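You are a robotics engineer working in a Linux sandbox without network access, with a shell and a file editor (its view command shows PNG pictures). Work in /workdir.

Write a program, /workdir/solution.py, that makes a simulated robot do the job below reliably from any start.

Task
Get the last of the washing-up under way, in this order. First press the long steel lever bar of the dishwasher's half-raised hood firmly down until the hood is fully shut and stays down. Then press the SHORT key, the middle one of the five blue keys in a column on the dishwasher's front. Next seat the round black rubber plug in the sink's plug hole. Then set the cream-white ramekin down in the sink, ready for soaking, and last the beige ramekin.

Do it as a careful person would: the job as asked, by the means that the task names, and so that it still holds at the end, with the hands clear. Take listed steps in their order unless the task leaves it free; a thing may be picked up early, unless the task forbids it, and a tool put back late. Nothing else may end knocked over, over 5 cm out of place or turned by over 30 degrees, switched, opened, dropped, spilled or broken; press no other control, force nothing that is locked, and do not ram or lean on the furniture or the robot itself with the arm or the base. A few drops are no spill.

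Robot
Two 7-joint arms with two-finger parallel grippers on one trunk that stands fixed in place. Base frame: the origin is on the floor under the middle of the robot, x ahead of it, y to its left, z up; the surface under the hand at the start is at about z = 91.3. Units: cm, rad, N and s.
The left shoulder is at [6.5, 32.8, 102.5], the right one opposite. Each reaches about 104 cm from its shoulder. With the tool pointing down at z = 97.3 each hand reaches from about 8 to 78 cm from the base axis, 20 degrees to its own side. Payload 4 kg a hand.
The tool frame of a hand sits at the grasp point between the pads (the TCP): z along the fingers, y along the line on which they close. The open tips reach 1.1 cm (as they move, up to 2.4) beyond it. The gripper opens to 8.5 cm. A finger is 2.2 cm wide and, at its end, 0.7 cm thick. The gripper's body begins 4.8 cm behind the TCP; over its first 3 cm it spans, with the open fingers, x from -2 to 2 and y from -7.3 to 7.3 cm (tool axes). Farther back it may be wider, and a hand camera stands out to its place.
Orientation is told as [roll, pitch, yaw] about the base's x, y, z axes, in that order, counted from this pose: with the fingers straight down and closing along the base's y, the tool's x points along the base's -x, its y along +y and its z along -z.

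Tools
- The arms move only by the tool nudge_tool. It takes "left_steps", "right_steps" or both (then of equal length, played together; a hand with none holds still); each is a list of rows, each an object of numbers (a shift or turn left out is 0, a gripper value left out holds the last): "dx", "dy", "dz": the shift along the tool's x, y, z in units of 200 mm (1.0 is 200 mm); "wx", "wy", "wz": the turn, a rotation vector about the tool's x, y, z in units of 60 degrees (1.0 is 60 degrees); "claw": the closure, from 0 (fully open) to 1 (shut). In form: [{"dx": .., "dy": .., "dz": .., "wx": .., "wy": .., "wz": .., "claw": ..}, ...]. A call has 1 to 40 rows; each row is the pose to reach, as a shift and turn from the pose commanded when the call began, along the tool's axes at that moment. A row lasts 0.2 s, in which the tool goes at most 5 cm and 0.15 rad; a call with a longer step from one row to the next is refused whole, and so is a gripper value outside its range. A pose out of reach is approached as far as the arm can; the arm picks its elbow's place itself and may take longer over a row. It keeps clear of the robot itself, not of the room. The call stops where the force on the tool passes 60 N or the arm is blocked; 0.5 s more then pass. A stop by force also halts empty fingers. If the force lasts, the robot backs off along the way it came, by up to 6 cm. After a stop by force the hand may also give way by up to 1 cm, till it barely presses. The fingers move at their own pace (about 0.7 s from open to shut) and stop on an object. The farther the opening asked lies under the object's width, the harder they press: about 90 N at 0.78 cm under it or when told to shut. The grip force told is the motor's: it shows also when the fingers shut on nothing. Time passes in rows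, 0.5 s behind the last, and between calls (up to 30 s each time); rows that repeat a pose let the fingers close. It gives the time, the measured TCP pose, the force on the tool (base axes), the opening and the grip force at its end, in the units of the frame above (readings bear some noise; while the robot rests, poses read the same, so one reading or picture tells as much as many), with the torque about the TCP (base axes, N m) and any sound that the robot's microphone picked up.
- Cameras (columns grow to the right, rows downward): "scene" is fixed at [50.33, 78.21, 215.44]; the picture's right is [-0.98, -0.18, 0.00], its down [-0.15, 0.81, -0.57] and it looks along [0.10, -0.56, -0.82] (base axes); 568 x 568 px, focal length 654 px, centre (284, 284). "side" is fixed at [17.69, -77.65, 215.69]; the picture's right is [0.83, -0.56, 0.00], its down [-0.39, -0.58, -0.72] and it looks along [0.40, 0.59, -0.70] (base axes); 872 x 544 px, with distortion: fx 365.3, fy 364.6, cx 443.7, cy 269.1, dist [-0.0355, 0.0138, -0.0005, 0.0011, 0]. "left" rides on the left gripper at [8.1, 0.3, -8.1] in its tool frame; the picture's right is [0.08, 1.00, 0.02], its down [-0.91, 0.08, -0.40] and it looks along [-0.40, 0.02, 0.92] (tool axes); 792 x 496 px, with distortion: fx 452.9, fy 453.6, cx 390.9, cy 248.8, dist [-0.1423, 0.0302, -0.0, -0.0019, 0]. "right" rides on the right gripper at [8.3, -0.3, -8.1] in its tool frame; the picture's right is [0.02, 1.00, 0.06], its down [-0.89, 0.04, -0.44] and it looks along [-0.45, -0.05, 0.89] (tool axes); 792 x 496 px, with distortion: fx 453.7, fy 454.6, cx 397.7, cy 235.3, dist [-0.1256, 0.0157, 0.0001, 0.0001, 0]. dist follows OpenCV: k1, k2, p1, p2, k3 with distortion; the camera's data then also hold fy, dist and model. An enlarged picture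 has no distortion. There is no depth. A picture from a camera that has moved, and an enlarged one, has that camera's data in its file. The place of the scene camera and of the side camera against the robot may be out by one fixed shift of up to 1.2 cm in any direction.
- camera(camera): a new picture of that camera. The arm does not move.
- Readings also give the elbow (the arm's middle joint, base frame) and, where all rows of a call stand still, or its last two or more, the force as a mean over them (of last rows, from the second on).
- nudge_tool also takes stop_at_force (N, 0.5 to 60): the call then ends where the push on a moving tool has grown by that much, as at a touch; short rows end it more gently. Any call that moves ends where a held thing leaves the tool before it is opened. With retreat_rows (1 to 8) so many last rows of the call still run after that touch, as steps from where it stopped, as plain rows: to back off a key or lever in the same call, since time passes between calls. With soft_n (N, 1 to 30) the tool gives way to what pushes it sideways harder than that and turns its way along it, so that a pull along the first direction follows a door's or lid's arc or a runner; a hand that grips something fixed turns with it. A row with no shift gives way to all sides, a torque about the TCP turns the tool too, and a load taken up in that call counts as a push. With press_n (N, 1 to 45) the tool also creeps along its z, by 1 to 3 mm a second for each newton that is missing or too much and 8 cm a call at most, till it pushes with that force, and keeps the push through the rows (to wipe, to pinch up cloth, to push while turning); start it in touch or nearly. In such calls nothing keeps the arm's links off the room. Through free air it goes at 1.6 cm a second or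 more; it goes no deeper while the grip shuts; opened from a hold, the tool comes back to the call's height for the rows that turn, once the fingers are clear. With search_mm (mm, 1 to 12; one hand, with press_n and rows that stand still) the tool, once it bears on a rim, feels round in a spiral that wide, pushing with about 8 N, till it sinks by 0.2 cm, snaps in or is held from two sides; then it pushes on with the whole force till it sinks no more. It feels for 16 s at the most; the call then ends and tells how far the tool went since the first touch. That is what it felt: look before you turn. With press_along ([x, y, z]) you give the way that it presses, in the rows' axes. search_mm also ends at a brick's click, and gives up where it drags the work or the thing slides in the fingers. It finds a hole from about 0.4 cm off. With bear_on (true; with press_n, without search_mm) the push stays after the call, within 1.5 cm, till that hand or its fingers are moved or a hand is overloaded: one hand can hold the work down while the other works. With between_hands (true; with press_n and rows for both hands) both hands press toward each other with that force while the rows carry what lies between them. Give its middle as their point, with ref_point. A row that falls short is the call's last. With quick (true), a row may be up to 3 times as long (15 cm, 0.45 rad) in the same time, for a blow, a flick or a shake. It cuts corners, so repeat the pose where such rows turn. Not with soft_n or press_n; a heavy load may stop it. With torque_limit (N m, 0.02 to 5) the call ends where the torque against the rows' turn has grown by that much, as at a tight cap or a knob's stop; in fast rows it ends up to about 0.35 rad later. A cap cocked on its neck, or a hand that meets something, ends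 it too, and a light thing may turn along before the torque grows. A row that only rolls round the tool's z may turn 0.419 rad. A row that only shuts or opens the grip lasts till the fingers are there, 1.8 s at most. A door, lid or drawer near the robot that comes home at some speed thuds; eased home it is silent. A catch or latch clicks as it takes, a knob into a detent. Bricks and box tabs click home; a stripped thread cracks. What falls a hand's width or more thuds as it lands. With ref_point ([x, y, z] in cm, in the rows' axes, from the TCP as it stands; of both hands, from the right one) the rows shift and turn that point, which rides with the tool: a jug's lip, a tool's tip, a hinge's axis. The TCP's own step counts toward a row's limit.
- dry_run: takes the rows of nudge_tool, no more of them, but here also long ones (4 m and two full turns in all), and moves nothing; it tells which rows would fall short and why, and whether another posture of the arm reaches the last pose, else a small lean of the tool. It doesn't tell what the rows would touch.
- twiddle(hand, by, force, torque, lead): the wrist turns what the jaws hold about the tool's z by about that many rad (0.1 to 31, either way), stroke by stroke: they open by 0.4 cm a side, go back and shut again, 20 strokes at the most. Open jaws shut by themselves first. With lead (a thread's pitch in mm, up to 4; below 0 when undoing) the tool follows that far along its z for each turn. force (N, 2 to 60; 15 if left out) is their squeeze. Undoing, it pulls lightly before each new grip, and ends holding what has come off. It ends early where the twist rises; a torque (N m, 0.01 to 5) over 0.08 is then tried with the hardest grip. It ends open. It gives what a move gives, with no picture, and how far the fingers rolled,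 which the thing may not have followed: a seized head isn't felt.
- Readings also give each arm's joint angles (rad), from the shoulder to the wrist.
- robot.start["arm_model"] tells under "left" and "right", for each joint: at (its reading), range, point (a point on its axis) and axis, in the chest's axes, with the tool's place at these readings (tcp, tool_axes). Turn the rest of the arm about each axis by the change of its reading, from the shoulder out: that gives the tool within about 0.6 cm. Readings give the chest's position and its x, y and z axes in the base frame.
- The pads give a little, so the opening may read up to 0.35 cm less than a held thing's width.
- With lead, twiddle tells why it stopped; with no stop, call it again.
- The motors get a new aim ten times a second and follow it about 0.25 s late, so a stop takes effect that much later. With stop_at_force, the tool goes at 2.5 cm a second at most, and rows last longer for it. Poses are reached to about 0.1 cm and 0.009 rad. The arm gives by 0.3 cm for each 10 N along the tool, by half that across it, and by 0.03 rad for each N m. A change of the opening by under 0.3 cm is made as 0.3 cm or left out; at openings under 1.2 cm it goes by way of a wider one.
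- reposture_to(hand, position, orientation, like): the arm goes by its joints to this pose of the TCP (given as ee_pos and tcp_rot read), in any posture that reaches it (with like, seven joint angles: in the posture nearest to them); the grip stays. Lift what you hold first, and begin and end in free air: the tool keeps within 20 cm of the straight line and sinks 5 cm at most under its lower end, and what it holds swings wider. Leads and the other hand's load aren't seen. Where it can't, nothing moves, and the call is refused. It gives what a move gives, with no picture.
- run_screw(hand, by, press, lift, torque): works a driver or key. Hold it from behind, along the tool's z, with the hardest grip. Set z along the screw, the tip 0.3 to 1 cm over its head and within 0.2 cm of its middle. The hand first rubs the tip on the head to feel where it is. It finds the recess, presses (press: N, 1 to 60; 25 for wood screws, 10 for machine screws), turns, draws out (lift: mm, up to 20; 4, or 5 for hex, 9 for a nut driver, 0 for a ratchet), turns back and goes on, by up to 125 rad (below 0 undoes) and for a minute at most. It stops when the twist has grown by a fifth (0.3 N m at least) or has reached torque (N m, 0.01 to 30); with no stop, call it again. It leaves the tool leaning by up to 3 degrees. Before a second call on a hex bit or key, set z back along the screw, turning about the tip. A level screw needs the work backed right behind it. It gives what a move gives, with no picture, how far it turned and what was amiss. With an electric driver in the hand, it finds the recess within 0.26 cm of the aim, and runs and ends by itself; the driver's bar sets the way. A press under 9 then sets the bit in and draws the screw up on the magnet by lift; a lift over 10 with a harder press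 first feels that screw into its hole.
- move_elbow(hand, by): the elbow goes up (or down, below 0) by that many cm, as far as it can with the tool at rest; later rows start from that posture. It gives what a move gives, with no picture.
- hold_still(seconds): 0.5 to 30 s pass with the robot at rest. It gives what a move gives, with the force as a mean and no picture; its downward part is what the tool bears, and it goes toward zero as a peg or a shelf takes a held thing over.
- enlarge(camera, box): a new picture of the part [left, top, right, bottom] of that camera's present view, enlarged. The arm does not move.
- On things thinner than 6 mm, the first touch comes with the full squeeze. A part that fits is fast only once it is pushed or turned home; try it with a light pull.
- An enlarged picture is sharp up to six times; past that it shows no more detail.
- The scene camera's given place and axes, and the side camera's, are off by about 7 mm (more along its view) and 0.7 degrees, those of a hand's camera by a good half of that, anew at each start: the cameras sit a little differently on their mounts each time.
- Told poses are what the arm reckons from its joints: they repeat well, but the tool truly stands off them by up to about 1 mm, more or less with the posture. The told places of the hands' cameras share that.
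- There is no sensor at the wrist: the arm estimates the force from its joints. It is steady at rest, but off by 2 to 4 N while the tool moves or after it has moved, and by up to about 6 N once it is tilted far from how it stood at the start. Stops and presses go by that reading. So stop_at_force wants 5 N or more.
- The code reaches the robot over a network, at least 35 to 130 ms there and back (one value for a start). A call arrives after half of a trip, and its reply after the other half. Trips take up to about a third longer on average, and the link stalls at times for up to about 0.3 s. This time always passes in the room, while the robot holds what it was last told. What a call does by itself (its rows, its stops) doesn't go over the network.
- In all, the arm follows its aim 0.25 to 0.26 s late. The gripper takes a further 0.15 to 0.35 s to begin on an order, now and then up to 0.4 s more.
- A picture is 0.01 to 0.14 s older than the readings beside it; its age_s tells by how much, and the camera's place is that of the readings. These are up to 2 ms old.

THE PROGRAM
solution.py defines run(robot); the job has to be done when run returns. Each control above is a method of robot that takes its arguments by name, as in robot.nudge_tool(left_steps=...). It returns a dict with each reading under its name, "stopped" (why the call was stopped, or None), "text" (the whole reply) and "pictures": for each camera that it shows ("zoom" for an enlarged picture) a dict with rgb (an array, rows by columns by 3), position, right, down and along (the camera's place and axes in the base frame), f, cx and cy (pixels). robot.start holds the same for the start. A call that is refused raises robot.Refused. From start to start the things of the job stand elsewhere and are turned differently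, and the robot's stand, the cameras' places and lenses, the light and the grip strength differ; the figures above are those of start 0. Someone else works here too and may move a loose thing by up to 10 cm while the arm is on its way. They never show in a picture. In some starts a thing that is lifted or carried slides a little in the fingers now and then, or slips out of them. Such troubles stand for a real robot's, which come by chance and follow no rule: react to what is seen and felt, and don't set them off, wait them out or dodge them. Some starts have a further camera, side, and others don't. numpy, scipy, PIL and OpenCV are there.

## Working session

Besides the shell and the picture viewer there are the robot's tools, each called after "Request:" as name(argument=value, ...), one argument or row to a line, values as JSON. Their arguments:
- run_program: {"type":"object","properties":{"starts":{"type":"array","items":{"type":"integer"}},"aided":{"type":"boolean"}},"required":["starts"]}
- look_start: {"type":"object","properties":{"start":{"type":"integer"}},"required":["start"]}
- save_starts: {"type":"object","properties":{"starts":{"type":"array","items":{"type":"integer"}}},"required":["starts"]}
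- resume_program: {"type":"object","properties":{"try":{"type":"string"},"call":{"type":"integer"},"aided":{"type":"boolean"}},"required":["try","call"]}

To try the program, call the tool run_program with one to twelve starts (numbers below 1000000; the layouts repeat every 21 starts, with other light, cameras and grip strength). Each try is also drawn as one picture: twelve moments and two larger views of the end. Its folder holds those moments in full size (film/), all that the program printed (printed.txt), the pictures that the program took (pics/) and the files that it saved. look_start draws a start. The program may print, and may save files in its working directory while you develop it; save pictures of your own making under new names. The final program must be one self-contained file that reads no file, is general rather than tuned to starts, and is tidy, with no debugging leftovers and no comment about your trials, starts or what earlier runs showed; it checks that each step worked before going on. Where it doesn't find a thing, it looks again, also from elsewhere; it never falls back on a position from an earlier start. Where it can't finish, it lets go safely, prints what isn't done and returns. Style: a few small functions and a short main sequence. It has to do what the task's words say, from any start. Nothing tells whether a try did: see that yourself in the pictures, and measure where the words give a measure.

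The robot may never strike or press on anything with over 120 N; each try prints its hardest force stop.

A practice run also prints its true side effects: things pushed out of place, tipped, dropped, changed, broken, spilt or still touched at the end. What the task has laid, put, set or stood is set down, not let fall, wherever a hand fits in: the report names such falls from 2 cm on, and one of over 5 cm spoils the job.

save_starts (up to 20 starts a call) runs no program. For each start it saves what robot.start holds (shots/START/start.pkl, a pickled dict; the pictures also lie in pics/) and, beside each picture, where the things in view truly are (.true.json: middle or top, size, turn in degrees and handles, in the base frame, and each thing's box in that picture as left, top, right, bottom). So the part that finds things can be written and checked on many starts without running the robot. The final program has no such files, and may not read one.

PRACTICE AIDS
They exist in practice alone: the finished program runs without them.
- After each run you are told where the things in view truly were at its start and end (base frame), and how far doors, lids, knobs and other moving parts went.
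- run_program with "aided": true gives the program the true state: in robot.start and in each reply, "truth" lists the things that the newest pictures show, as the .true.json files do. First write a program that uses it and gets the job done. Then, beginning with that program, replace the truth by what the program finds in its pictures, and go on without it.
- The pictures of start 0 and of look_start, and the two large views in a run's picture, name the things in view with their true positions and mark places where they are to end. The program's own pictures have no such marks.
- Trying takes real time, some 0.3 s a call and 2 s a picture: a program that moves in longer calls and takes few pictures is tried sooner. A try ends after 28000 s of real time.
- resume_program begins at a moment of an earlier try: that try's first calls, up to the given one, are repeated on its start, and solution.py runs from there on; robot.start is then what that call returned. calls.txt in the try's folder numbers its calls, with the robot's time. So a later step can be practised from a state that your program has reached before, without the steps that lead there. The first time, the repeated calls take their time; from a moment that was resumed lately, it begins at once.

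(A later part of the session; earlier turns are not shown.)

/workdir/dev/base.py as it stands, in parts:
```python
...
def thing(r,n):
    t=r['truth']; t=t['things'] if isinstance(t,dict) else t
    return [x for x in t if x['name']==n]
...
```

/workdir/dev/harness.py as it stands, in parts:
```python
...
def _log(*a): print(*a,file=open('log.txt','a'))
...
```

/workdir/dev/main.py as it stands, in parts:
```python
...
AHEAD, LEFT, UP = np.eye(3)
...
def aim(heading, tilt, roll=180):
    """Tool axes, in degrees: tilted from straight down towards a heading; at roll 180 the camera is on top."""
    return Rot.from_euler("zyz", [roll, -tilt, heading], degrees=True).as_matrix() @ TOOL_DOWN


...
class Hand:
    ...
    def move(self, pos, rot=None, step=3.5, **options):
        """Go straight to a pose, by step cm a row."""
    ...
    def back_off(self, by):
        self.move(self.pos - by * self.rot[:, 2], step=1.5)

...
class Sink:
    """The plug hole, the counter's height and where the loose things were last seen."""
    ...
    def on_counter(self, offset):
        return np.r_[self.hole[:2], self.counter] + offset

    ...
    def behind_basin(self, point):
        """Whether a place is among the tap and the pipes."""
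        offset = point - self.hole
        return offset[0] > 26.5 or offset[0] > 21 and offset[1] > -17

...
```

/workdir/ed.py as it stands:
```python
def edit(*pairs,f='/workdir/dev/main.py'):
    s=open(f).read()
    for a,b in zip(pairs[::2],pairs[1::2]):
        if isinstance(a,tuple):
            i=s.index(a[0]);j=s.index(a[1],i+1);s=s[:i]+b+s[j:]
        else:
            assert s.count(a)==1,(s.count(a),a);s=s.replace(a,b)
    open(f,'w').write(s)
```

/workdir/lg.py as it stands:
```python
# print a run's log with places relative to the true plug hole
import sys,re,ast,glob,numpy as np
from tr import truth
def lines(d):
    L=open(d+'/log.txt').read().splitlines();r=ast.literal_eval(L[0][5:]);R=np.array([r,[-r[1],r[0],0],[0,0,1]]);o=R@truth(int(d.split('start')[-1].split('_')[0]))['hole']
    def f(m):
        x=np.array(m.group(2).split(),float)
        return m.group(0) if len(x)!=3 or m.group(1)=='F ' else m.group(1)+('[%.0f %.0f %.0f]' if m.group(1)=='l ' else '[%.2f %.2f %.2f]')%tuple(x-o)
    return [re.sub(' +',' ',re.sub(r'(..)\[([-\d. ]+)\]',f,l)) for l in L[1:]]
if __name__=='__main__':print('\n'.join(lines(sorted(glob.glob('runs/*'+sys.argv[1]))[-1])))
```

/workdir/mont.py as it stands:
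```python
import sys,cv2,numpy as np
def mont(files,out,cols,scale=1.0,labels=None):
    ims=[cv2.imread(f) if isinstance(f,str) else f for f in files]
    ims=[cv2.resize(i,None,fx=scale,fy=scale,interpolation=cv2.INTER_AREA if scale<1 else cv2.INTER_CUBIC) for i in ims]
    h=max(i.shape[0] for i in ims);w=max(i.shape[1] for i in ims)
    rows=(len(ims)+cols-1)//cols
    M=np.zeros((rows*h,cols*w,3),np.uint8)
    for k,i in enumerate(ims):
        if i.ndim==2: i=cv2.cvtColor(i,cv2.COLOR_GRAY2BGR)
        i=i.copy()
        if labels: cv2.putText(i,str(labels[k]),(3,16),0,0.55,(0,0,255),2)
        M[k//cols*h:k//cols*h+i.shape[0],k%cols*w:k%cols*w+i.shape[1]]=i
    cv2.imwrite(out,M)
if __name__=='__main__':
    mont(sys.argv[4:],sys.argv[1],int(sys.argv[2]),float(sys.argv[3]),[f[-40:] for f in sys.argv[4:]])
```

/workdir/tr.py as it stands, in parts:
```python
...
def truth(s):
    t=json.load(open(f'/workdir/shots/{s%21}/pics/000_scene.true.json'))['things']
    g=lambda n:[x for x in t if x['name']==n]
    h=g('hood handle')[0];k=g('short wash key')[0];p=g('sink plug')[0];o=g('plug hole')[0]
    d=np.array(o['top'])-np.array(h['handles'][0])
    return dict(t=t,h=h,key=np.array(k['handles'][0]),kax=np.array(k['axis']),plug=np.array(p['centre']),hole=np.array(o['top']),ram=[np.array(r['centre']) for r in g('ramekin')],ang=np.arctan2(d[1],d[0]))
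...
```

Request:
run_program(
  starts=[23,26,28,33,37,39],
  aided=true,
)

```text
start 23: the program ran to its end; ended at 271 s after 170 calls; force stops 0; side effects: none; picture: runs/021_start23/film.png
truly, at the start (base frame, cm): hood handle middle [96.0, 35.4, 151.9], turned to 30.0 degrees (shut 0.0, open 60.0); short wash key middle [64.3, 26.6, 68.9], slid to -0.0 (shut 0.0, open 0.2); sink plug middle [56.6, -63.5, 92.6], turned -134.0 degrees; plug hole top [66.7, -34.2, 62.2], turned -134.0 degrees; ramekin middle [38.5, -46.2, 92.7], turned -134.0 degrees; sink top [66.7, -34.2, 62.2], turned -134.0 degrees; ramekin middle [47.7, -55.2, 92.7], turned -130.0 degrees; microfibre cloth middle [47.7, -18.8, 92.0], its own corners [[47.1, -6.9, 90.1], [46.6, -7.7, 91.8], [59.4, -18.7, 89.5], [58.2, -17.7, 88.1]], 46% lying open; microfibre cloth middle [58.1, -9.1, 91.8], its own corners [[54.4, 0.8, 91.3], [55.4, -0.3, 93.5], [67.6, -11.3, 90.1], [65.9, -7.9, 87.5]], 48% lying open; yellow pail middle [20.3, -65.2, 99.4], turned -18.0 degrees
truly, at the end (base frame, cm): hood handle middle [96.0, 35.4, 151.9], turned to 30.0 degrees (shut 0.0, open 60.0); short wash key middle [64.3, 26.6, 68.9], slid to -0.0 (shut 0.0, open 0.2); sink plug middle [66.7, -33.8, 63.7], turned -88.0 degrees; plug hole top [66.7, -34.2, 62.2], turned -134.0 degrees; ramekin middle [56.6, -38.4, 63.8], turned -78.0 degrees; sink top [66.7, -34.2, 62.2], turned -134.0 degrees; ramekin middle [69.5, -45.3, 63.8], turned -131.0 degrees; microfibre cloth middle [47.7, -18.8, 92.0], its own corners [[47.1, -6.9, 90.1], [46.6, -7.7, 91.8], [59.4, -18.7, 89.5], [58.2, -17.7, 88.1]], 46% lying open; spray tap spout middle [78.9, -54.4, 127.3], turned to 0.0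 degrees (shut 0.0, open 60.0); microfibre cloth middle [58.1, -9.1, 91.8], its own corners [[54.4, 0.8, 91.3], [55.4, -0.3, 93.5], [67.6, -11.3, 90.1], [65.9, -7.9, 87.5]], 48% lying open; yellow pail middle [20.3, -65.2, 99.4], turned -18.0 degrees; funnel middle [42.8, -76.5, 97.8], turned 87.0 degrees; stopcock stop tap middle [68.1, -75.7, 118.8], turned to 85.0 degrees (shut 0.0, open 85.0); tap lever middle [80.7, -64.5, 98.1], turned to 0.0 degrees (shut 0.0, open 40.0)
truly, parts that move: hood handle turns from 0 (shut) to 60 (open) degrees: 30 at the start, 30 to 30 on the way, 30 at the end; short wash key slides from 0 (shut) to 2 (open) mm: -0 at the start, -0 to -0 on the way, -0 at the end; spray tap spout turns from 0 (shut) to 60 (open) degrees: 0 at the start, 0 to 0 on the way, 0 at the end; stopcock stop tap turns from 0 (shut) to 85 (open) degrees: 85 at the start, 85 to 85 on the way, 85 at the end; tap lever turns from 0 (shut) to 40 (open) degrees: 0 at the start, 0 to 0 on the way, 0 at the end; soap pump slides from 0 (shut) to 13 (open) mm: -0 at the start, -0 to -0 on the way, -0 at the end; right gas strut turns from -20 (shut) to 20 (open) degrees: 5.4 at the start, 5.4 to 5.4 on the way, 5.4 at the end

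start 26: the program ran to its end; ended at 258 s after 164 calls; force stops 0; side effects: none; picture: runs/021_start26/film.png
truly, at the start (base frame, cm): hood handle middle [97.4, 32.8, 151.8], turned to 30.0 degrees (shut 0.0, open 60.0); short wash key middle [65.4, 25.0, 68.8], slid to -0.0 (shut 0.0, open 0.2); sink plug middle [71.3, -68.5, 92.5], turned -73.0 degrees; plug hole top [65.8, -35.8, 62.1], turned -136.0 degrees; ramekin middle [36.5, -46.1, 92.6], turned -114.0 degrees; sink top [65.8, -35.8, 62.1], turned -136.0 degrees; ramekin middle [50.1, -60.1, 92.6], turned -135.0 degrees; microfibre cloth middle [47.3, -19.8, 91.9], its own corners [[47.1, -7.9, 90.0], [46.6, -8.7, 91.7], [59.0, -20.1, 89.4], [57.9, -19.1, 88.0]], 46% lying open; microfibre cloth middle [58.0, -10.4, 91.7], its own corners [[54.6, -0.5, 91.2], [55.6, -1.6, 93.4], [67.5, -13.0, 90.0], [65.8, -9.5, 87.4]], 48% lying open; yellow pail middle [26.1, -67.7, 99.6], turned -155.0 degrees
truly, at the end (base frame, cm): hood handle middle [97.4, 32.8, 151.8], turned to 30.0 degrees (shut 0.0, open 60.0); short wash key middle [65.4, 25.0, 68.8], slid to -0.0 (shut 0.0, open 0.2); sink plug middle [65.8, -35.7, 63.6], turned -24.0 degrees; plug hole top [65.8, -35.8, 62.1], turned -136.0 degrees; ramekin middle [54.3, -41.0, 63.7], turned -106.0 degrees; sink top [65.8, -35.8, 62.1], turned -136.0 degrees; ramekin middle [65.4, -47.0, 63.7], turned -127.0 degrees; microfibre cloth middle [47.3, -19.8, 91.9], its own corners [[47.1, -7.9, 90.0], [46.6, -8.7, 91.7], [59.0, -20.1, 89.4], [57.9, -19.1, 88.0]], 46% lying open; yellow pail middle [26.1, -67.7, 99.6], turned -155.0 degrees; spray tap spout middle [77.3, -56.4, 127.2], turned to 0.0 degrees (shut 0.0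, open 60.0); microfibre cloth middle [58.0, -10.4, 91.7], its own corners [[54.6, -0.5, 91.2], [55.6, -1.6, 93.4], [67.5, -13.0, 90.0], [65.8, -9.5, 87.4]], 48% lying open; stopcock stop tap middle [65.8, -77.4, 118.7], turned to 85.0 degrees (shut 0.0, open 85.0); scouring sponge middle [42.8, -81.2, 98.9]; tap lever middle [78.8, -66.6, 98.0], turned to 0.0 degrees (shut 0.0, open 40.0)
truly, parts that move: hood handle turns from 0 (shut) to 60 (open) degrees: 30 at the start, 30 to 30 on the way, 30 at the end; short wash key slides from 0 (shut) to 2 (open) mm: -0 at the start, -0 to -0 on the way, -0 at the end; spray tap spout turns from 0 (shut) to 60 (open) degrees: 0 at the start, 0 to 0 on the way, 0 at the end; stopcock stop tap turns from 0 (shut) to 85 (open) degrees: 85 at the start, 85 to 85 on the way, 85 at the end; tap lever turns from 0 (shut) to 40 (open) degrees: 0 at the start, 0 to 0 on the way, 0 at the end; soap pump slides from 0 (shut) to 13 (open) mm: -0 at the start, -0 to -0 on the way, -0 at the end; right gas strut turns from -20 (shut) to 20 (open) degrees: 5.4 at the start, 5.4 to 5.4 on the way, 5.4 at the end

start 28: the program ran to its end; ended at 240 s after 150 calls; force stops 0; side effects: none; picture: runs/021_start28/film.png
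truly, at the start (base frame, cm): hood handle middle [102.2, 22.6, 151.2], turned to 30.0 degrees (shut 0.0, open 60.0); short wash key middle [69.8, 16.9, 68.2], slid to -0.0 (shut 0.0, open 0.2); sink plug middle [58.6, -78.1, 91.9], turned 41.0 degrees; plug hole top [66.3, -43.8, 61.5], turned -140.0 degrees; ramekin middle [42.3, -59.2, 91.9], turned 120.0 degrees; sink top [66.3, -43.8, 61.5], turned -140.0 degrees; ramekin middle [48.4, -66.5, 91.9], turned -146.0 degrees; microfibre cloth middle [48.9, -26.7, 91.3], its own corners [[49.4, -14.8, 89.3], [48.9, -15.5, 91.1], [60.5, -27.7, 88.8], [59.4, -26.6, 87.3]], 46% lying open; microfibre cloth middle [60.1, -18.0, 91.1], its own corners [[57.4, -7.8, 90.5], [58.3, -9.0, 92.8], [69.4, -21.2, 89.4], [68.0, -17.6, 86.8]], 48% lying open; lid middle [28.3, -72.2, 103.5], turned -160.0 degrees; stain powder tub middle [28.3, -72.2, 97.4], turned -160.0 degrees
truly, at the end (base frame, cm): hood handle middle [102.2, 22.6, 151.2], turned to 30.0 degrees (shut 0.0, open 60.0); short wash key middle [69.8, 16.9, 68.2], slid to -0.0 (shut 0.0, open 0.2); sink plug middle [66.4, -43.7, 63.0], turned -138.0 degrees; plug hole top [66.3, -43.8, 61.5], turned -140.0 degrees; ramekin middle [59.7, -51.7, 63.0], turned 128.0 degrees; sink top [66.3, -43.8, 61.5], turned -140.0 degrees; ramekin middle [70.9, -52.7, 63.0], turned -119.0 degrees; microfibre cloth middle [48.9, -26.7, 91.3], its own corners [[49.4, -14.8, 89.3], [48.9, -15.5, 91.1], [60.5, -27.7, 88.8], [59.4, -26.6, 87.3]], 46% lying open; lid middle [28.3, -72.2, 103.5], turned -160.0 degrees; stain powder tub middle [28.3, -72.2, 97.4], turned -160.0 degrees; spray tap spout middle [76.4, -65.1, 126.6], turned to 0.0 degrees (shut 0.0, open 60.0);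 microfibre cloth middle [60.1, -18.0, 91.1], its own corners [[57.4, -7.8, 90.5], [58.3, -9.0, 92.8], [69.4, -21.2, 89.4], [68.0, -17.6, 86.8]], 48% lying open; stopcock stop tap middle [63.6, -85.3, 118.1], turned to 85.0 degrees (shut 0.0, open 85.0); tap lever middle [77.3, -75.4, 97.3], turned to 0.0 degrees (shut 0.0, open 40.0)
truly, parts that move: hood handle turns from 0 (shut) to 60 (open) degrees: 30 at the start, 30 to 30 on the way, 30 at the end; short wash key slides from 0 (shut) to 2 (open) mm: -0 at the start, -0 to -0 on the way, -0 at the end; spray tap spout turns from 0 (shut) to 60 (open) degrees: 0 at the start, 0 to 0 on the way, 0 at the end; tap lever turns from 0 (shut) to 40 (open) degrees: 0 at the start, 0 to 0 on the way, 0 at the end; stopcock stop tap turns from 0 (shut) to 85 (open) degrees: 85 at the start, 85 to 85 on the way, 85 at the end; soap pump slides from 0 (shut) to 13 (open) mm: -0 at the start, -0 to -0 on the way, -0 at the end; right gas strut turns from -20 (shut) to 20 (open) degrees: 5.4 at the start, 5.4 to 5.4 on the way, 5.4 at the end

start 33: the program ran to its end; ended at 161 s after 107 calls; force stops 0; side effects: ramekin broken; ramekin was dropped, not set down; ramekin was let fall 6096 cm into its place; picture: runs/021_start33/film.png
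truly, at the start (base frame, cm): hood handle middle [95.2, 22.1, 151.4], turned to 30.0 degrees (shut 0.0, open 60.0); short wash key middle [62.6, 17.3, 68.4], slid to -0.0 (shut 0.0, open 0.2); sink plug middle [39.9, -65.9, 92.1], turned -141.0 degrees; plug hole top [57.5, -43.3, 61.8], turned -141.0 degrees; ramekin middle [22.2, -43.0, 92.2], turned 36.0 degrees; sink top [57.5, -43.3, 61.8], turned -141.0 degrees; ramekin middle [31.5, -55.7, 92.2], turned 49.0 degrees; microfibre cloth middle [40.5, -25.7, 91.5], its own corners [[41.4, -13.8, 89.6], [40.8, -14.5, 91.3], [52.1, -27.0, 89.0], [51.1, -25.9, 87.6]], 46% lying open; microfibre cloth middle [52.0, -17.3, 91.3], its own corners [[49.6, -7.1, 90.8], [50.5, -8.3, 93.1], [61.2, -20.7, 89.6], [59.9, -17.1, 87.0]], 48% lying open; scouring sponge middle [62.2, -8.5, 92.9]
truly, at the end (base frame, cm): hood handle middle [95.2, 22.1, 151.4], turned to 30.0 degrees (shut 0.0, open 60.0); short wash key middle [62.6, 17.3, 68.4], slid to -0.0 (shut 0.0, open 0.2); sink plug middle [57.4, -43.3, 63.2], turned -86.0 degrees; plug hole top [57.5, -43.3, 61.8], turned -141.0 degrees; ramekin middle [27.4, -908.3, -5999.1], turned 33.0 degrees; sink top [57.5, -43.3, 61.8], turned -141.0 degrees; ramekin middle [31.5, -55.7, 92.2], turned 49.0 degrees; microfibre cloth middle [40.5, -25.7, 91.5], its own corners [[41.4, -13.8, 89.6], [40.8, -14.5, 91.3], [52.1, -27.0, 89.0], [51.1, -25.9, 87.6]], 46% lying open; microfibre cloth middle [52.0, -17.3, 91.3], its own corners [[49.6, -7.1, 90.8], [50.5, -8.3, 93.1], [61.2, -20.7, 89.6], [59.9, -17.1, 87.0]], 48% lying open; spray tap spout middle [67.0, -64.9, 126.8], turned to 0.0 degrees (shut 0.0, open 60.0); tap lever middle [67.6, -75.2, 97.6], turned to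 0.0 degrees (shut 0.0, open 40.0); stopcock stop tap middle [53.6, -84.7, 118.4], turned to 85.0 degrees (shut 0.0, open 85.0)
truly, parts that move: hood handle turns from 0 (shut) to 60 (open) degrees: 30 at the start, 30 to 30 on the way, 30 at the end; short wash key slides from 0 (shut) to 2 (open) mm: -0 at the start, -0 to -0 on the way, -0 at the end; spray tap spout turns from 0 (shut) to 60 (open) degrees: 0 at the start, 0 to 0 on the way, 0 at the end; stopcock stop tap turns from 0 (shut) to 85 (open) degrees: 85 at the start, 85 to 85 on the way, 85 at the end; tap lever turns from 0 (shut) to 40 (open) degrees: 0 at the start, 0 to 0 on the way, 0 at the end; soap pump slides from 0 (shut) to 13 (open) mm: -0 at the start, -0 to -0 on the way, -0 at the end; right gas strut turns from -20 (shut) to 20 (open) degrees: 5.4 at the start, 5.4 to 5.4 on the way, 5.4 at the end
Stopped: the cream-white ramekin was not found. Not done: set the cream-white ramekin in the sink; set the beige ramekin in the sink; check the sink.

start 37: the program ran to its end; ended at 106 s after 82 calls; force stops 0; side effects: none; picture: runs/021_start37/film.png
truly, at the start (base frame, cm): hood handle middle [98.9, 32.4, 152.9], turned to 30.0 degrees (shut 0.0, open 60.0); short wash key middle [67.0, 24.1, 70.0], slid to -0.0 (shut 0.0, open 0.2); sink plug middle [55.1, -63.0, 93.6], turned -58.0 degrees; plug hole top [68.4, -36.7, 63.3], turned -135.0 degrees; ramekin middle [36.2, -43.7, 93.7], turned -121.0 degrees; sink top [68.4, -36.7, 63.3], turned -135.0 degrees; ramekin middle [44.9, -53.0, 93.7], turned -136.0 degrees; microfibre cloth middle [49.7, -21.0, 93.0], its own corners [[49.2, -9.1, 91.1], [48.8, -9.9, 92.8], [61.3, -21.1, 90.5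], [60.2, -20.1, 89.1]], 46% lying open; microfibre cloth middle [60.2, -11.5, 92.8], its own corners [[56.7, -1.5, 92.3], [57.7, -2.6, 94.6], [69.7, -13.9, 91.1], [68.0, -10.4, 88.5]], 48% lying open
truly, at the end (base frame, cm): hood handle middle [98.9, 32.4, 152.9], turned to 30.0 degrees (shut 0.0, open 60.0); short wash key middle [67.0, 24.1, 70.0], slid to -0.0 (shut 0.0, open 0.2); sink plug middle [70.2, -33.5, 65.0], turned -138.0 degrees; plug hole top [68.4, -36.7, 63.3], turned -135.0 degrees; ramekin middle [36.2, -43.7, 93.7], turned -121.0 degrees; sink top [68.4, -36.7, 63.3], turned -135.0 degrees; ramekin middle [44.9, -53.0, 93.7], turned -136.0 degrees; microfibre cloth middle [49.7, -21.0, 93.0], its own corners [[49.2, -9.1, 91.1], [48.8, -9.9, 92.8], [61.3, -21.1, 90.5], [60.2, -20.1, 89.1]], 46% lying open; microfibre cloth middle [60.2, -11.5, 92.8], its own corners [[56.7, -1.5, 92.3], [57.7, -2.6, 94.6], [69.7, -13.9, 91.1], [68.0, -10.4, 88.5]], 48% lying open; spray tap spout middle [80.2, -57.1, 128.4], turned to 0.0 degrees (shut 0.0, open 60.0); tap lever middle [81.9, -67.3, 99.1], turned to 0.0 degrees (shut 0.0, open 40.0); cutlery basket middle [44.4, -78.7, 99.1], turned 4.0 degrees; stopcock stop tap middle [69.0, -78.2, 119.9], turned to 85.0 degrees (shut 0.0, open 85.0); scouring sponge middle [69.4, -1.6, 94.5]
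truly, parts that move: hood handle turns from 0 (shut) to 60 (open) degrees: 30 at the start, 30 to 30 on the way, 30 at the end; short wash key slides from 0 (shut) to 2 (open) mm: -0 at the start, -0 to -0 on the way, -0 at the end; spray tap spout turns from 0 (shut) to 60 (open) degrees: 0 at the start, 0 to 0 on the way, 0 at the end; stopcock stop tap turns from 0 (shut) to 85 (open) degrees: 85 at the start, 85 to 85 on the way, 85 at the end; tap lever turns from 0 (shut) to 40 (open) degrees: 0 at the start, 0 to 0 on the way, 0 at the end; soap pump slides from 0 (shut) to 13 (open) mm: -0 at the start, -0 to -0 on the way, -0 at the end; right gas strut turns from -20 (shut) to 20 (open) degrees: 5.4 at the start, 5.4 to 5.4 on the way, 5.4 at the end; detergent tank lid turns from 0 (shut) to 95 (open) degrees: -0 at the start, -0 to -0 on the way, -0 at the end
Stopped: the plug was not found. Not done: seat the plug; set the cream-white ramekin in the sink; set the beige ramekin in the sink; check the sink.

start 39: the program ran to its end; ended at 305 s after 184 calls; force stops 0; side effects: sink plug was dropped, not set down; ramekin was dropped, not set down; ramekin was let fall 8 cm into its place; picture: runs/021_start39/film.png
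truly, at the start (base frame, cm): hood handle middle [100.3, 25.2, 151.8], turned to 30.0 degrees (shut 0.0, open 60.0); short wash key middle [67.8, 19.9, 68.8], slid to -0.0 (shut 0.0, open 0.2); sink plug middle [63.0, -73.7, 92.4], turned 167.0 degrees; plug hole top [63.7, -40.8, 62.1], turned -140.0 degrees; ramekin middle [35.4, -50.9, 92.5], turned -29.0 degrees; sink top [63.7, -40.8, 62.1], turned -140.0 degrees; ramekin middle [45.9, -63.7, 92.5], turned -135.0 degrees; microfibre cloth middle [46.4, -23.4, 91.9], its own corners [[47.1, -11.6, 89.9], [46.6, -12.3, 91.6], [58.0, -24.6, 89.3], [57.0, -23.5, 87.9]], 46% lying open; microfibre cloth middle [57.8, -14.9, 91.7], its own corners [[55.2, -4.7, 91.1], [56.1, -5.9, 93.4], [67.0, -18.2, 90.0], [65.7, -14.5, 87.4]], 48% lying open; mug middle [12.2, -56.8, 96.4], turned -158.0 degrees; mug middle [34.3, -75.9, 96.4], turned -54.0 degrees
truly, at the end (base frame, cm): hood handle middle [100.3, 25.2, 151.8], turned to 30.0 degrees (shut 0.0, open 60.0); short wash key middle [67.8, 19.9, 68.8], slid to -0.0 (shut 0.0, open 0.2); sink plug middle [63.7, -40.8, 63.6], turned -53.0 degrees; plug hole top [63.7, -40.8, 62.1], turned -140.0 degrees; ramekin middle [51.9, -45.3, 63.6], turned 53.0 degrees; sink top [63.7, -40.8, 62.1], turned -140.0 degrees; ramekin middle [62.4, -52.0, 63.6], turned -129.0 degrees; microfibre cloth middle [46.4, -23.4, 91.9], its own corners [[47.1, -11.6, 89.9], [46.6, -12.3, 91.6], [58.0, -24.6, 89.3], [57.0, -23.5, 87.9]], 46% lying open; mug middle [34.3, -75.9, 96.4], turned -54.0 degrees; mug middle [12.2, -56.8, 96.4], turned -158.0 degrees; spray tap spout middle [73.5, -62.2, 127.2], turned to 0.0 degrees (shut 0.0, open 60.0); microfibre cloth middle [57.8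, -14.9, 91.7], its own corners [[55.2, -4.7, 91.1], [56.1, -5.9, 93.4], [67.0, -18.2, 90.0], [65.7, -14.5, 87.4]], 48% lying open; stopcock stop tap middle [60.5, -82.2, 118.7], turned to 85.0 degrees (shut 0.0, open 85.0); tap lever middle [74.3, -72.5, 97.9], turned to 0.0 degrees (shut 0.0, open 40.0)
truly, parts that move: hood handle turns from 0 (shut) to 60 (open) degrees: 30 at the start, 30 to 30 on the way, 30 at the end; short wash key slides from 0 (shut) to 2 (open) mm: -0 at the start, -0 to -0 on the way, -0 at the end; spray tap spout turns from 0 (shut) to 60 (open) degrees: 0 at the start, 0 to 0 on the way, 0 at the end; stopcock stop tap turns from 0 (shut) to 85 (open) degrees: 85 at the start, 85 to 85 on the way, 85 at the end; tap lever turns from 0 (shut) to 40 (open) degrees: 0 at the start, 0 to 0 on the way, 0 at the end; soap pump slides from 0 (shut) to 13 (open) mm: -0 at the start, -0 to -0 on the way, -0 at the end; right gas strut turns from -20 (shut) to 20 (open) degrees: 5.4 at the start, 5.4 to 5.4 on the way, 5.4 at the end
```

```bash
cd /workdir && python3 sm.py 021 | cut -c1-520; python3 lg.py 021_start33 | sed 's/ q .* el/ el/' | grep -B8 -A3 FAULT | cut -c1-130; python3 mont.py v/a.png 2 0.7 $(ls runs/021_start37/pics/*_right.png | tail -3 | sed -n '1p;3p')
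```

```text
021_start23 n3 P(.77 @13.2,-27.7 t25) FAULT ('plug', 'lift', 2) **takeFAIL P(.76 @13.1,-27.4 t26) P(.89 @-0.3,0.3 t25) C(.89 @-11.6,-27.8 t2) FAULT ('cream', 'lift', 4) **takeFAIL C(.88 @-11.6,-27.1 t2) C(.81 @-3.9,-9.4 t0) B(.88 @1.2,-27.8 t14) FAULT ('beige', 'basin', 8) **set_downFAIL search B(.86 @8.4,-6.2 t25) B(.86 @9.9,-5.5 t25) END ['-0.23 0.56'] 3 
021_start26 n2 F 7. 6. -1.@38 F 7. 5. -1.@39 search P(.92 @27.4,-18.5 t64) F6. 6. 0.@56 F5. 7. 0.@60 F 6. 6. -2.@62 F 6. 7. -1.@63 F 6. 7. -1.@64 F5. 6. 2.@66 P(.79 @25.2,-19.4 t32) FAULT ('plug', 'basin', 10) thud@80 **set_downFAIL search P(.90 @0.4,0.9 t25) P(.88 @0.0,0.1 t25) C(.90 @-12.4,-28.2 t0) C(.81 @-4.2,-12.0 t0) B(.89 @7.1,-28.1 t18) B(.85 @8.0,-7.9 t25) END ['0.01 0.31'] 3 
021_start28 n3 P(.92 @21.3,-27.8 t32) FAULT ('plug', 'side', -14) thud@59 **set_downFAIL search P(.93 @-5.9,-8.9 t-5) P(.90 @-0.1,0.1 t25) C(.89 @-3.4,-28.3 t11) C(.87 @1.9,-10.2 t10) B(.90 @6.0,-28.3 t21) B(.87 @9.8,-2.2 t30) END ['-0.00 0.07'] 3 
021_start33 n3 P(.75 @6.7,-27.9 t14) P(.86 @0.0,-0.0 t25) C(.82 @-22.1,-27.4 t0) FAULT ('cream', 'side', -12) crash@80 **set_downFAIL END ['-22.06 -27.42'] 1 Stopped: the cream-white ramekin was not found. Not done: set the cream-white ramekin in the sink; set the beige ramekin in the sink; check the sink.
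021_start37 n3 P(.77 @9.4,-28.1 t24) FAULT ('plug', 'side', -25) thud, thud@56 **set_downFAIL END ['9.44 -28.07'] 1 Stopped: the plug was not found. Not done: seat the plug; set the cream-white ramekin in the sink; set the beige ramekin in the sink; check the sink.
021_start39 n2 search P(.89 @25.1,-21.4 t32) FAULT ('plug', 'basin', 20) thud@61 **set_downFAIL search P(.93 @-7.1,-8.0 t-10) P(.91 @0.3,0.4 t25) P(.91 @0.3,0.1 t25) C(.89 @-9.9,-28.2 t1) FAULT ('cream', 'basin', 14) thud@124 **set_downFAIL search C(.81 @-4.1,-10.8 t0) C(.81 @-4.0,-12.1 t0) B(.90 @6.7,-28.4 t17) B(.83 @8.3,-8.2 t25) END ['0.03 0.20'] 3 
>> round_things -> (cream-white ramekin 0.77 [-22.06 -27.42 31.87] r3.2)
>> glance -> {'cream-white ramekin': '[-22.06 -27.42 28.87]'}
76 nudge_ r 113.0 [-22.02 -27.41 31.26] F [0. 1. 2.] w 8.48 el [-45 -35 82] 
77 nudge_ r 114.9 [-22.05 -27.42 31.28] F [-0. 1. 2.] w 6.67 el [-45 -35 82] 
78 nudge_ r 116.8 [-22.03 -27.39 36.35] F [-0. 2. 0.] w 6.67 el [-49 -36 82] 
>> take cream-white ramekin -> True
>> goal cream-white ramekin -> ([-4.06 -12.01 -0.26], 20)
79 nudge_ r 119.6 [-4.04 -12.08 36.80] F [-1. 1. -1.] w 6.67 el [-27 -30 80] 
FAULT ('cream', 'side', -12)
80 nudge_ r 120.9 [-4.04 -12.11 36.82] F [-1. 1. -0.] w 8.53 el [-27 -30 80] {'heard': 'crash'}
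81 nudge_ r 122.7 [-4.03 -12.12 36.81] F [-1. 1. -0.] w 0.0 el [-27 -30 80] 
>> set_down cream-white ramekin -> False
```

View /workdir/v/a.png

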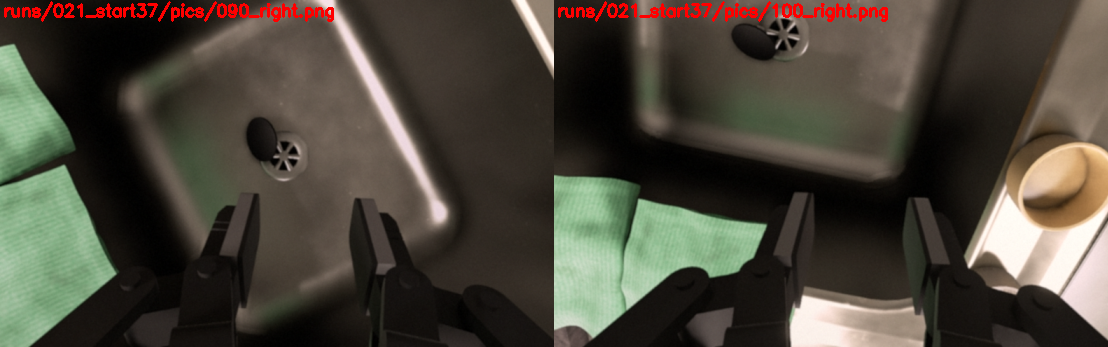

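```bash
cd /workdir && python3 - <<'E'
from tr import truth
F={20:{'plug':[(33,-33),(30,-35),(34,-24),(33.5,-19)]},11:{'plug':[(25,-6),(25.5,-1.5),(29,-15),(32,-15.8),(24,-12)]},6:{'beig':[(28.5,-24),(32,-21),(25.5,-15)],'crea':[(-24.5,-20),(-5,-33)]}}
s='PLACES='+repr({tuple(truth(k)['plug'][:2].tolist()):v for k,v in F.items()})
open('dev/places.py','w').write('\n'+s+'''
_S={}
_goal=Sink.goal
def _g(self,thing,tilt):
    L=_S['p'].get(thing.name[:4])
    if not L:return _goal(self,thing,tilt)
    o=L.pop(0);p=self.on_counter((*o,0));h=np.degrees(np.arctan2(o[1]+27,29)) if tilt>40 else 12;_log('FAULT',o)
    rot=aim(h,tilt);hold=p+thing.hold*UP-thing.depth*rot[:,2]
    self.hand.back_off(4);self.hand.move(hold-9*rot[:,2],rot,step=1);self.hand.move(hold-2*rot[:,2],rot,step=.5,stop_at_force=10)
    return p,h
Sink.goal=_g
_r2=run
def run(robot):
    global find_key,shut_hood,press_key
    t=robot.start['truth'];t=t['things'] if isinstance(t,dict) else t;p=[x for x in t if x['name']=='sink plug'][0]['centre'][:2]
    _S['p']=PLACES[min(PLACES,key=lambda k:norm(np.array(k)-p))]
    find_key=shut_hood=press_key=lambda *a:None
    _r2(robot)
''')
E
cat dev/main.py dev/harness.py dev/places.py > solution.py
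```

```text
(no output)
```

Request:
run_program(
  starts=[20,32,27],
  aided=true,
)

```text
start 20: the program ran to its end; ended at 339 s after 218 calls; force stops 0; side effects: none; picture: runs/022_start20/film.png
truly, at the start (base frame, cm): hood handle middle [92.6, 31.7, 151.7], turned to 30.0 degrees (shut 0.0, open 60.0); short wash key middle [60.7, 23.7, 68.7], slid to -0.0 (shut 0.0, open 0.2); sink plug middle [65.7, -76.8, 92.4], turned -146.0 degrees; plug hole top [61.5, -37.1, 62.0], turned -136.0 degrees; ramekin middle [33.1, -48.4, 92.4], turned -134.0 degrees; sink top [61.5, -37.1, 62.0], turned -136.0 degrees; ramekin middle [43.5, -59.0, 92.4], turned -151.0 degrees; microfibre cloth middle [42.9, -21.3, 91.8], its own corners [[42.6, -9.4, 89.9], [42.1, -10.1, 91.6], [54.6, -21.5, 89.3], [53.5, -20.5, 87.8]], 46% lying open; microfibre cloth middle [53.6, -11.8, 91.6], its own corners [[50.1, -1.9, 91.0], [51.1, -3.0, 93.3], [63.0, -14.3, 89.9], [61.4, -10.8, 87.3]], 48% lying open; funnel middle [8.6, -58.8, 97.7], turned -26.0 degrees
truly, at the end (base frame, cm): hood handle middle [92.6, 31.7, 151.7], turned to 30.0 degrees (shut 0.0, open 60.0); short wash key middle [60.7, 23.7, 68.7], slid to -0.0 (shut 0.0, open 0.2); sink plug middle [61.6, -37.3, 63.5], turned -108.0 degrees; plug hole top [61.5, -37.1, 62.0], turned -136.0 degrees; ramekin middle [49.9, -42.4, 63.5], turned -127.0 degrees; sink top [61.5, -37.1, 62.0], turned -136.0 degrees; ramekin middle [58.8, -48.6, 63.5], turned -136.0 degrees; microfibre cloth middle [42.9, -21.3, 91.8], its own corners [[42.6, -9.4, 89.9], [42.1, -10.1, 91.6], [54.6, -21.5, 89.3], [53.5, -20.5, 87.8]], 46% lying open; spray tap spout middle [73.1, -57.7, 127.1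], turned to 0.0 degrees (shut 0.0, open 60.0); microfibre cloth middle [53.6, -11.8, 91.6], its own corners [[50.1, -1.9, 91.0], [51.1, -3.0, 93.3], [63.0, -14.3, 89.9], [61.4, -10.8, 87.3]], 48% lying open; funnel middle [8.6, -58.8, 97.7], turned -26.0 degrees; stopcock stop tap middle [61.8, -78.7, 118.6], turned to 85.0 degrees (shut 0.0, open 85.0); lid middle [22.0, -79.1, 118.4], turned 53.0 degrees; machine detergent can middle [22.0, -79.1, 105.4], turned 53.0 degrees; tap lever middle [74.7, -67.8, 97.9], turned to 0.0 degrees (shut 0.0, open 40.0); tumbler middle [44.8, -83.1, 96.2], turned -84.0 degrees
truly, parts that move: hood handle turns from 0 (shut) to 60 (open) degrees: 30 at the start, 30 to 30 on the way, 30 at the end; short wash key slides from 0 (shut) to 2 (open) mm: -0 at the start, -0 to -0 on the way, -0 at the end; spray tap spout turns from 0 (shut) to 60 (open) degrees: 0 at the start, 0 to 0 on the way, 0 at the end; stopcock stop tap turns from 0 (shut) to 85 (open) degrees: 85 at the start, 85 to 85 on the way, 85 at the end; tap lever turns from 0 (shut) to 40 (open) degrees: 0 at the start, 0 to 0 on the way, 0 at the end; soap pump slides from 0 (shut) to 13 (open) mm: -0 at the start, -0 to -0 on the way, -0 at the end; right gas strut turns from -20 (shut) to 20 (open) degrees: 5.4 at the start, 5.4 to 5.4 on the way, 5.4 at the end; detergent tank lid turns from 0 (shut) to 95 (open) degrees: -0 at the start, -0 to -0 on the way, -0 at the end

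start 32: the program ran to its end; ended at 366 s after 224 calls; force stops 0; side effects: none; picture: runs/022_start32/film.png
truly, at the start (base frame, cm): hood handle middle [93.7, 44.8, 151.7], turned to 30.0 degrees (shut 0.0, open 60.0); short wash key middle [62.9, 32.9, 68.8], slid to -0.0 (shut 0.0, open 0.2); sink plug middle [85.5, -53.6, 92.4], turned -139.0 degrees; plug hole top [71.2, -27.3, 62.1], turned -129.0 degrees; ramekin middle [45.8, -43.0, 92.5], turned 49.0 degrees; sink top [71.2, -27.3, 62.1], turned -129.0 degrees; ramekin middle [56.3, -51.6, 92.5], turned -135.0 degrees; cutlery basket middle [29.0, -54.2, 97.9], turned -133.0 degrees; microfibre cloth middle [50.8, -13.8, 91.9], its own corners [[49.0, -2.1, 89.9], [48.7, -2.9, 91.6], [62.4, -12.6, 89.3], [61.2, -11.8, 87.9]], 46% lying open; mug middle [44.5, -68.5, 96.4], turned 26.0 degrees; microfibre cloth middle [60.2, -3.2, 91.6], its own corners [[55.5, 6.3, 91.1], [56.7, 5.3, 93.4], [69.9, -4.5, 89.9], [67.8, -1.2, 87.3]], 48% lying open; scouring sponge middle [68.2, 7.7, 93.3]
truly, at the end (base frame, cm): hood handle middle [93.7, 44.8, 151.7], turned to 30.0 degrees (shut 0.0, open 60.0); short wash key middle [62.9, 32.9, 68.8], slid to -0.0 (shut 0.0, open 0.2); sink plug middle [71.0, -27.5, 63.5], turned -84.0 degrees; plug hole top [71.2, -27.3, 62.1], turned -129.0 degrees; ramekin middle [67.9, -37.7, 63.6], turned 57.0 degrees; sink top [71.2, -27.3, 62.1], turned -129.0 degrees; ramekin middle [81.2, -30.7, 63.6], turned -98.0 degrees; microfibre cloth middle [50.8, -13.8, 91.9], its own corners [[49.0, -2.1, 89.9], [48.7, -2.9, 91.6], [62.4, -12.6, 89.3], [61.2, -11.8, 87.9]], 46% lying open; cutlery basket middle [29.0, -54.2, 97.9], turned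 -133.0 degrees; spray tap spout middle [85.2, -46.3, 127.2], turned to 0.0 degrees (shut 0.0, open 60.0); mug middle [44.5, -68.5, 96.4], turned 26.0 degrees; microfibre cloth middle [60.2, -3.2, 91.6], its own corners [[55.5, 6.3, 91.1], [56.7, 5.3, 93.4], [69.9, -4.5, 89.9], [67.8, -1.2, 87.3]], 48% lying open; stopcock stop tap middle [76.5, -68.5, 118.7], turned to 85.0 degrees (shut 0.0, open 85.0); tap lever middle [88.1, -56.2, 97.9], turned to 0.0 degrees (shut 0.0, open 40.0); scouring sponge middle [68.2, 7.7, 93.3]
truly, parts that move: hood handle turns from 0 (shut) to 60 (open) degrees: 30 at the start, 30 to 30 on the way, 30 at the end; short wash key slides from 0 (shut) to 2 (open) mm: -0 at the start, -0 to -0 on the way, -0 at the end; stopcock stop tap turns from 0 (shut) to 85 (open) degrees: 85 at the start, 85 to 85 on the way, 85 at the end; spray tap spout turns from 0 (shut) to 60 (open) degrees: 0 at the start, 0 to 0 on the way, 0 at the end; tap lever turns from 0 (shut) to 40 (open) degrees: 0 at the start, 0 to 0 on the way, 0 at the end; soap pump slides from 0 (shut) to 13 (open) mm: -0 at the start, -0 to -0 on the way, -0 at the end; right gas strut turns from -20 (shut) to 20 (open) degrees: 5.4 at the start, 5.4 to 5.4 on the way, 5.4 at the end

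start 27: the program ran to its end; ended at 379 s after 225 calls; force stops 0; side effects: none; picture: runs/022_start27/film.png
truly, at the start (base frame, cm): hood handle middle [96.3, 43.1, 152.4], turned to 30.0 degrees (shut 0.0, open 60.0); short wash key middle [65.2, 32.3, 69.4], slid to -0.0 (shut 0.0, open 0.2); sink plug middle [64.0, -58.7, 93.1], turned -131.0 degrees; plug hole top [71.5, -28.2, 62.7], turned -131.0 degrees; ramekin middle [44.3, -42.1, 93.1], turned -124.0 degrees; sink top [71.5, -28.2, 62.7], turned -131.0 degrees; ramekin middle [73.4, -66.5, 93.1], turned -145.0 degrees; microfibre cloth middle [51.5, -14.1, 92.5], its own corners [[50.1, -2.2, 90.6], [49.8, -3.0, 92.3], [63.2, -13.2, 90.0], [62.0, -12.3, 88.5]], 46% lying open; microfibre cloth middle [61.3, -3.7, 92.3], its own corners [[56.9, 5.9, 91.7], [58.0, 4.9, 94.0], [70.9, -5.3, 90.6], [69.0, -2.0, 88.0]], 48% lying open
truly, at the end (base frame, cm): hood handle middle [96.3, 43.1, 152.4], turned to 30.0 degrees (shut 0.0, open 60.0); short wash key middle [65.2, 32.3, 69.4], slid to -0.0 (shut 0.0, open 0.2); sink plug middle [71.7, -28.1, 64.2], turned -73.0 degrees; plug hole top [71.5, -28.2, 62.7], turned -131.0 degrees; ramekin middle [66.5, -37.0, 64.2], turned -117.0 degrees; sink top [71.5, -28.2, 62.7], turned -131.0 degrees; ramekin middle [81.6, -31.6, 64.2], turned -109.0 degrees; microfibre cloth middle [51.5, -14.1, 92.5], its own corners [[50.1, -2.2, 90.6], [49.8, -3.0, 92.3], [63.2, -13.2, 90.0], [62.0, -12.3, 88.5]], 46% lying open; spray tap spout middle [84.9, -47.6, 127.8], turned to 0.0 degrees (shut 0.0, open 60.0); microfibre cloth middle [61.3, -3.7, 92.3], its own corners [[56.9, 5.9, 91.7], [58.0, 4.9, 94.0], [70.9, -5.3, 90.6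], [69.0, -2.0, 88.0]], 48% lying open; stopcock stop tap middle [75.4, -69.6, 119.3], turned to 85.0 degrees (shut 0.0, open 85.0); tap lever middle [87.4, -57.6, 98.6], turned to 0.0 degrees (shut 0.0, open 40.0)
truly, parts that move: hood handle turns from 0 (shut) to 60 (open) degrees: 30 at the start, 30 to 30 on the way, 30 at the end; short wash key slides from 0 (shut) to 2 (open) mm: -0 at the start, -0 to -0 on the way, -0 at the end; stopcock stop tap turns from 0 (shut) to 85 (open) degrees: 85 at the start, 85 to 85 on the way, 85 at the end; spray tap spout turns from 0 (shut) to 60 (open) degrees: 0 at the start, 0 to 0 on the way, 0 at the end; tap lever turns from 0 (shut) to 40 (open) degrees: 0 at the start, 0 to 0 on the way, 0 at the end; soap pump slides from 0 (shut) to 13 (open) mm: -0 at the start, -0 to -0 on the way, -0 at the end; right gas strut turns from -20 (shut) to 20 (open) degrees: 5.4 at the start, 5.4 to 5.4 on the way, 5.4 at the end
```

```bash
cd /workdir && python3 sm.py 022 | cut -c1-900
```

```text
022_start20 n2 search P(.93 @31.5,-24.6 t58) **takeFAIL P(.87 @31.5,-18.8 t63) FAULT (33, -33) P(.83 @33.4,-33.2 t58) FAULT (30, -35) P(.78 @30.5,-35.5 t58) F-1. 3. 9.@103 FAULT (34, -24) P(.86 @34.1,-24.3 t58) FAULT (33.5, -19) P(.89 @33.6,-19.2 t62) P(.79 @25.1,-19.6 t32) P(.87 @0.2,0.0 t25) C(.90 @-11.3,-28.4 t0) C(.78 @-4.2,-12.2 t0) B(.90 @3.5,-28.3 t13) B(.88 @6.5,-10.2 t20) END ['0.15 0.00'] 3 
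022_start27 n2 search P(.72 @13.9,-28.1 t30) F-3. -2. 21.@64 P(.91 @-0.1,0.3 t25) C(.89 @-11.7,-28.2 t6) FAULT (-24.5, -20) C(.82 @-24.8,-20.1 t1) FAULT (-5, -33) C(.88 @-5.3,-33.0 t10) C(.86 @2.0,-9.8 t10) B(.91 @26.2,-27.8 t32) FAULT (28.5, -24) B(.88 @28.2,-23.9 t58) FAULT (32, -21) B(.88 @31.9,-20.9 t58) FAULT (25.5, -15) B(.87 @25.3,-14.9 t67) B(.88 @25.0,-19.5 t32) B(.89 @10.0,4.1 t30) END ['-0.10 0.42'] 3 
022_start32 n2 search P(.79 @27.5,-11.7 t67) FAULT (25, -6) P(.79 @25.0,-6.0 t67) FAULT (25.5, -1.5) P(.88 @25.5,-1.7 t67) FAULT (29, -15) P(.66 @29.2,-15.1 t76) FAULT (32, -15.8) P(.80 @31.9,-16.0 t67) FAULT (24, -12) P(.79 @24.1,-12.2 t67) P(.78 @25.1,-19.6 t32) P(.85 @0.1,-0.3 t25) C(.88 @-9.9,-28.1 t8) C(.88 @4.0,-10.3 t15) B(.90 @3.8,-28.4 t20) B(.87 @10.2,3.7 t30) END ['0.00 -0.26'] 3 
```

```bash
cd /workdir && python3 - <<'E'
from ed import edit
edit('''hand.move(hand.pos - 1.5 * UP, step=0.1, stop_at_force=22)''','''hand.move(hand.pos - 2.5 * UP, step=0.1, stop_at_force=22)''',
('''    def behind_basin(self, point):''','''    def clearance'''),'',
('''        swerve, tap_end =''','''        def crowding'''),
'''        swerve, tap_end = TAKES[misses % len(TAKES)]
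        if back > 28.5 and side > tap_end:  # under the tap's handle
            return 3 + swerve, 76
        if back > 26.5 or back > 21 and side > -17:  # among the tap and the pipes
            return np.degrees(np.arctan2(side + 27, 29)) + swerve, np.interp(side, (-21, -17), (58, 67))

''',
'''        place = self.places[thing]
        offset = place - self.hole
''','''        place = self.places[thing]
        back, side, _ = place - self.hole
''',
'''CLEAR, FAINT =''','''TAKES = [(0, -15.3), (8, -13.5), (-8, -18)]  # in turn: a change of heading, and where the tap's handle may end
CLEAR, FAINT =''',
'''"""Go straight to a pose, by step cm a row."""''','''"""Go straight to a pose, by step cm a row."""')
E
sed -n '/^def press_bar_down/,/^def shut_hood/p;/^    def on_counter/,/^    def way_up/p;/^    def put_in/,/^    def leave/p' dev/main.py; awk 'length>120' dev/main.py; wc -l dev/main.py; cp dev/main.py dev/main_v5.py; cp dev/main.py solution.py; python3 -c "import solution"; python3 -c "print([(s,s%21) for s in range(5000,5024)])"
```

```text
def press_bar_down(hand, bar, rot):
    """Take the bar and push it down along its arc; true if it came to a hard stop."""
    hand.move(bar - 8 * rot[:, 2], rot)
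    hand.move(bar - 0.5 * rot[:, 2], stop_at_force=15)
    hand.grip(1.0)
    way, stopped = -UP, False
    for _ in range(14):
        before = hand.pos
        if 1.5 < hand.width < 4:
            stop = hand.move(before + 10 * way, step=0.3, soft_n=8, stop_at_force=45)["stopped"]
            stopped = bool(stop) or stopped and norm(hand.pos - before) < 1
        if norm(hand.pos - before) < 1:
            break
        way = unit(hand.pos - before + 0.5 * way)
    home = stopped and hand.width > 1.5
    hand.grip(0.0)
    return home


def shut_hood(hand, key):
    def on_counter(self, offset):
        return np.r_[self.hole[:2], self.counter] + offset

    def lay_by(self, thing):
        """A spot on the counter that the other things leave free."""
        return max(self.on_counter(LAY_BYS), key=lambda place: min(10, self.clearance(thing, [place])))

    def in_basin(self, point):
        return point[2] < self.counter - 3

    def behind_basin(self, point):
        """Whether a place is among the tap and the pipes."""
        offset = point - self.hole
        return offset[0] > 26.5 or offset[0] > 21 and offset[1] > -17

    def clearance(self, thing, points):
        """How far the other things stand from some points."""
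        return min((norm(point - place) for other, place in self.places.items() if other is not thing
                    for point in points), default=99)

    def cramp(self, place, rot):
        """How badly the hand fits into the basin at this pose."""
        offset = place - self.hole
        beyond = abs(offset + HAND_CORNERS @ rot.T)[:, :2] - BASIN
        astray = (offset - WRIST * rot[:, 2])[:2] - WRIST_LANE
        return norm(astray) + 3 * max(0, -astray.min()) + 5 * max(0, beyond.max())

    def approach(self, thing, misses):
        """The heading and tilt from which to take a thing; each miss brings another."""
        place = self.places[thing]
        offset = place - self.hole
        swerve, tap_end = [(0, -15.3), (8, -13.5), (-8, -18)][misses % 3]
        if offset[0] > 28.5 and offset[1] > tap_end:
            return 3 + swerve, 76
        if self.behind_basin(place):
            return np.degrees(np.arctan2(offset[1] + 27, 29)) + swerve, np.interp(offset[1], (-21, -17), (58, 67))

        def crowding(heading):
            finger = 5 * aim(heading, 0)[:, 1]
            return 20 * max(0, 6 - self.clearance(thing, [place + finger, place - finger]))

        if self.in_basin(place):
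            options = product(range(-10, 101, 10), range(-15, 31, 5))
            heading, tilt = min(options, key=lambda o: self.cramp(place, aim(*o)) + crowding(o[0]))
        else:
            heading = min((12, 35, -15, 60, -40, 85), key=crowding)
            tilt = np.clip(norm((place - self.hand.shoulder)[:2]) - 33, 0, 32)
        return heading + swerve, tilt

    def goal(self, thing, tilt):
        """Where to set a thing down, and with which heading; from a flat grip it first goes to a lay-by."""
        if tilt > 40:
            return self.lay_by(thing), 3
        if thing is PLUG:
            return self.hole, 70
        return min(product(self.hole + SEATS, range(20, 81, 10)),
                   key=lambda o: self.cramp(o[0], aim(o[1], tilt)) + 20 * max(0, 10.5 - self.clearance(thing, [o[0]])))

    def way_up(self, pos, rot):
    def put_in(self, thing):
        """Bring a thing to its place in the basin, and see that it is there."""
        misses = 0
        for _ in range(10):
            heading, tilt = self.hover(thing, misses)
            if thing in self.goals and norm(self.places[thing] - self.goals[thing]) < thing.slack:
                return
            lost = False
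            if self.take(thing, aim(heading, tilt)):
                place, heading = self.goal(thing, tilt)
                lost = not self.set_down(thing, place, aim(heading, tilt))
                self.places[thing] = place
                if self.in_basin(place) and not lost:
                    self.goals[thing] = place
                misses = 0
            else:
                misses += 1
            self.hand.grip(thing.claw)
            self.hand.back_off(6)
            if lost:
                self.search(thing)
        raise Trouble(f"the {thing.name} could not be set in its place")

    def leave(self):
671 dev/main.py
[(5000, 2), (5001, 3), (5002, 4), (5003, 5), (5004, 6), (5005, 7), (5006, 8), (5007, 9), (5008, 10), (5009, 11), (5010, 12), (5011, 13), (5012, 14), (5013, 15), (5014, 16), (5015, 17), (5016, 18), (5017, 19), (5018, 20), (5019, 0), (5020, 1), (5021, 2), (5022, 3), (5023, 4)]  File "<stdin>", line 19
    '''"""Go straight to a pose, by step cm a row."""''','''"""Go straight to a pose, by step cm a row."""')
                                                         ^
SyntaxError: unterminated triple-quoted string literal (detected at line 19)
```

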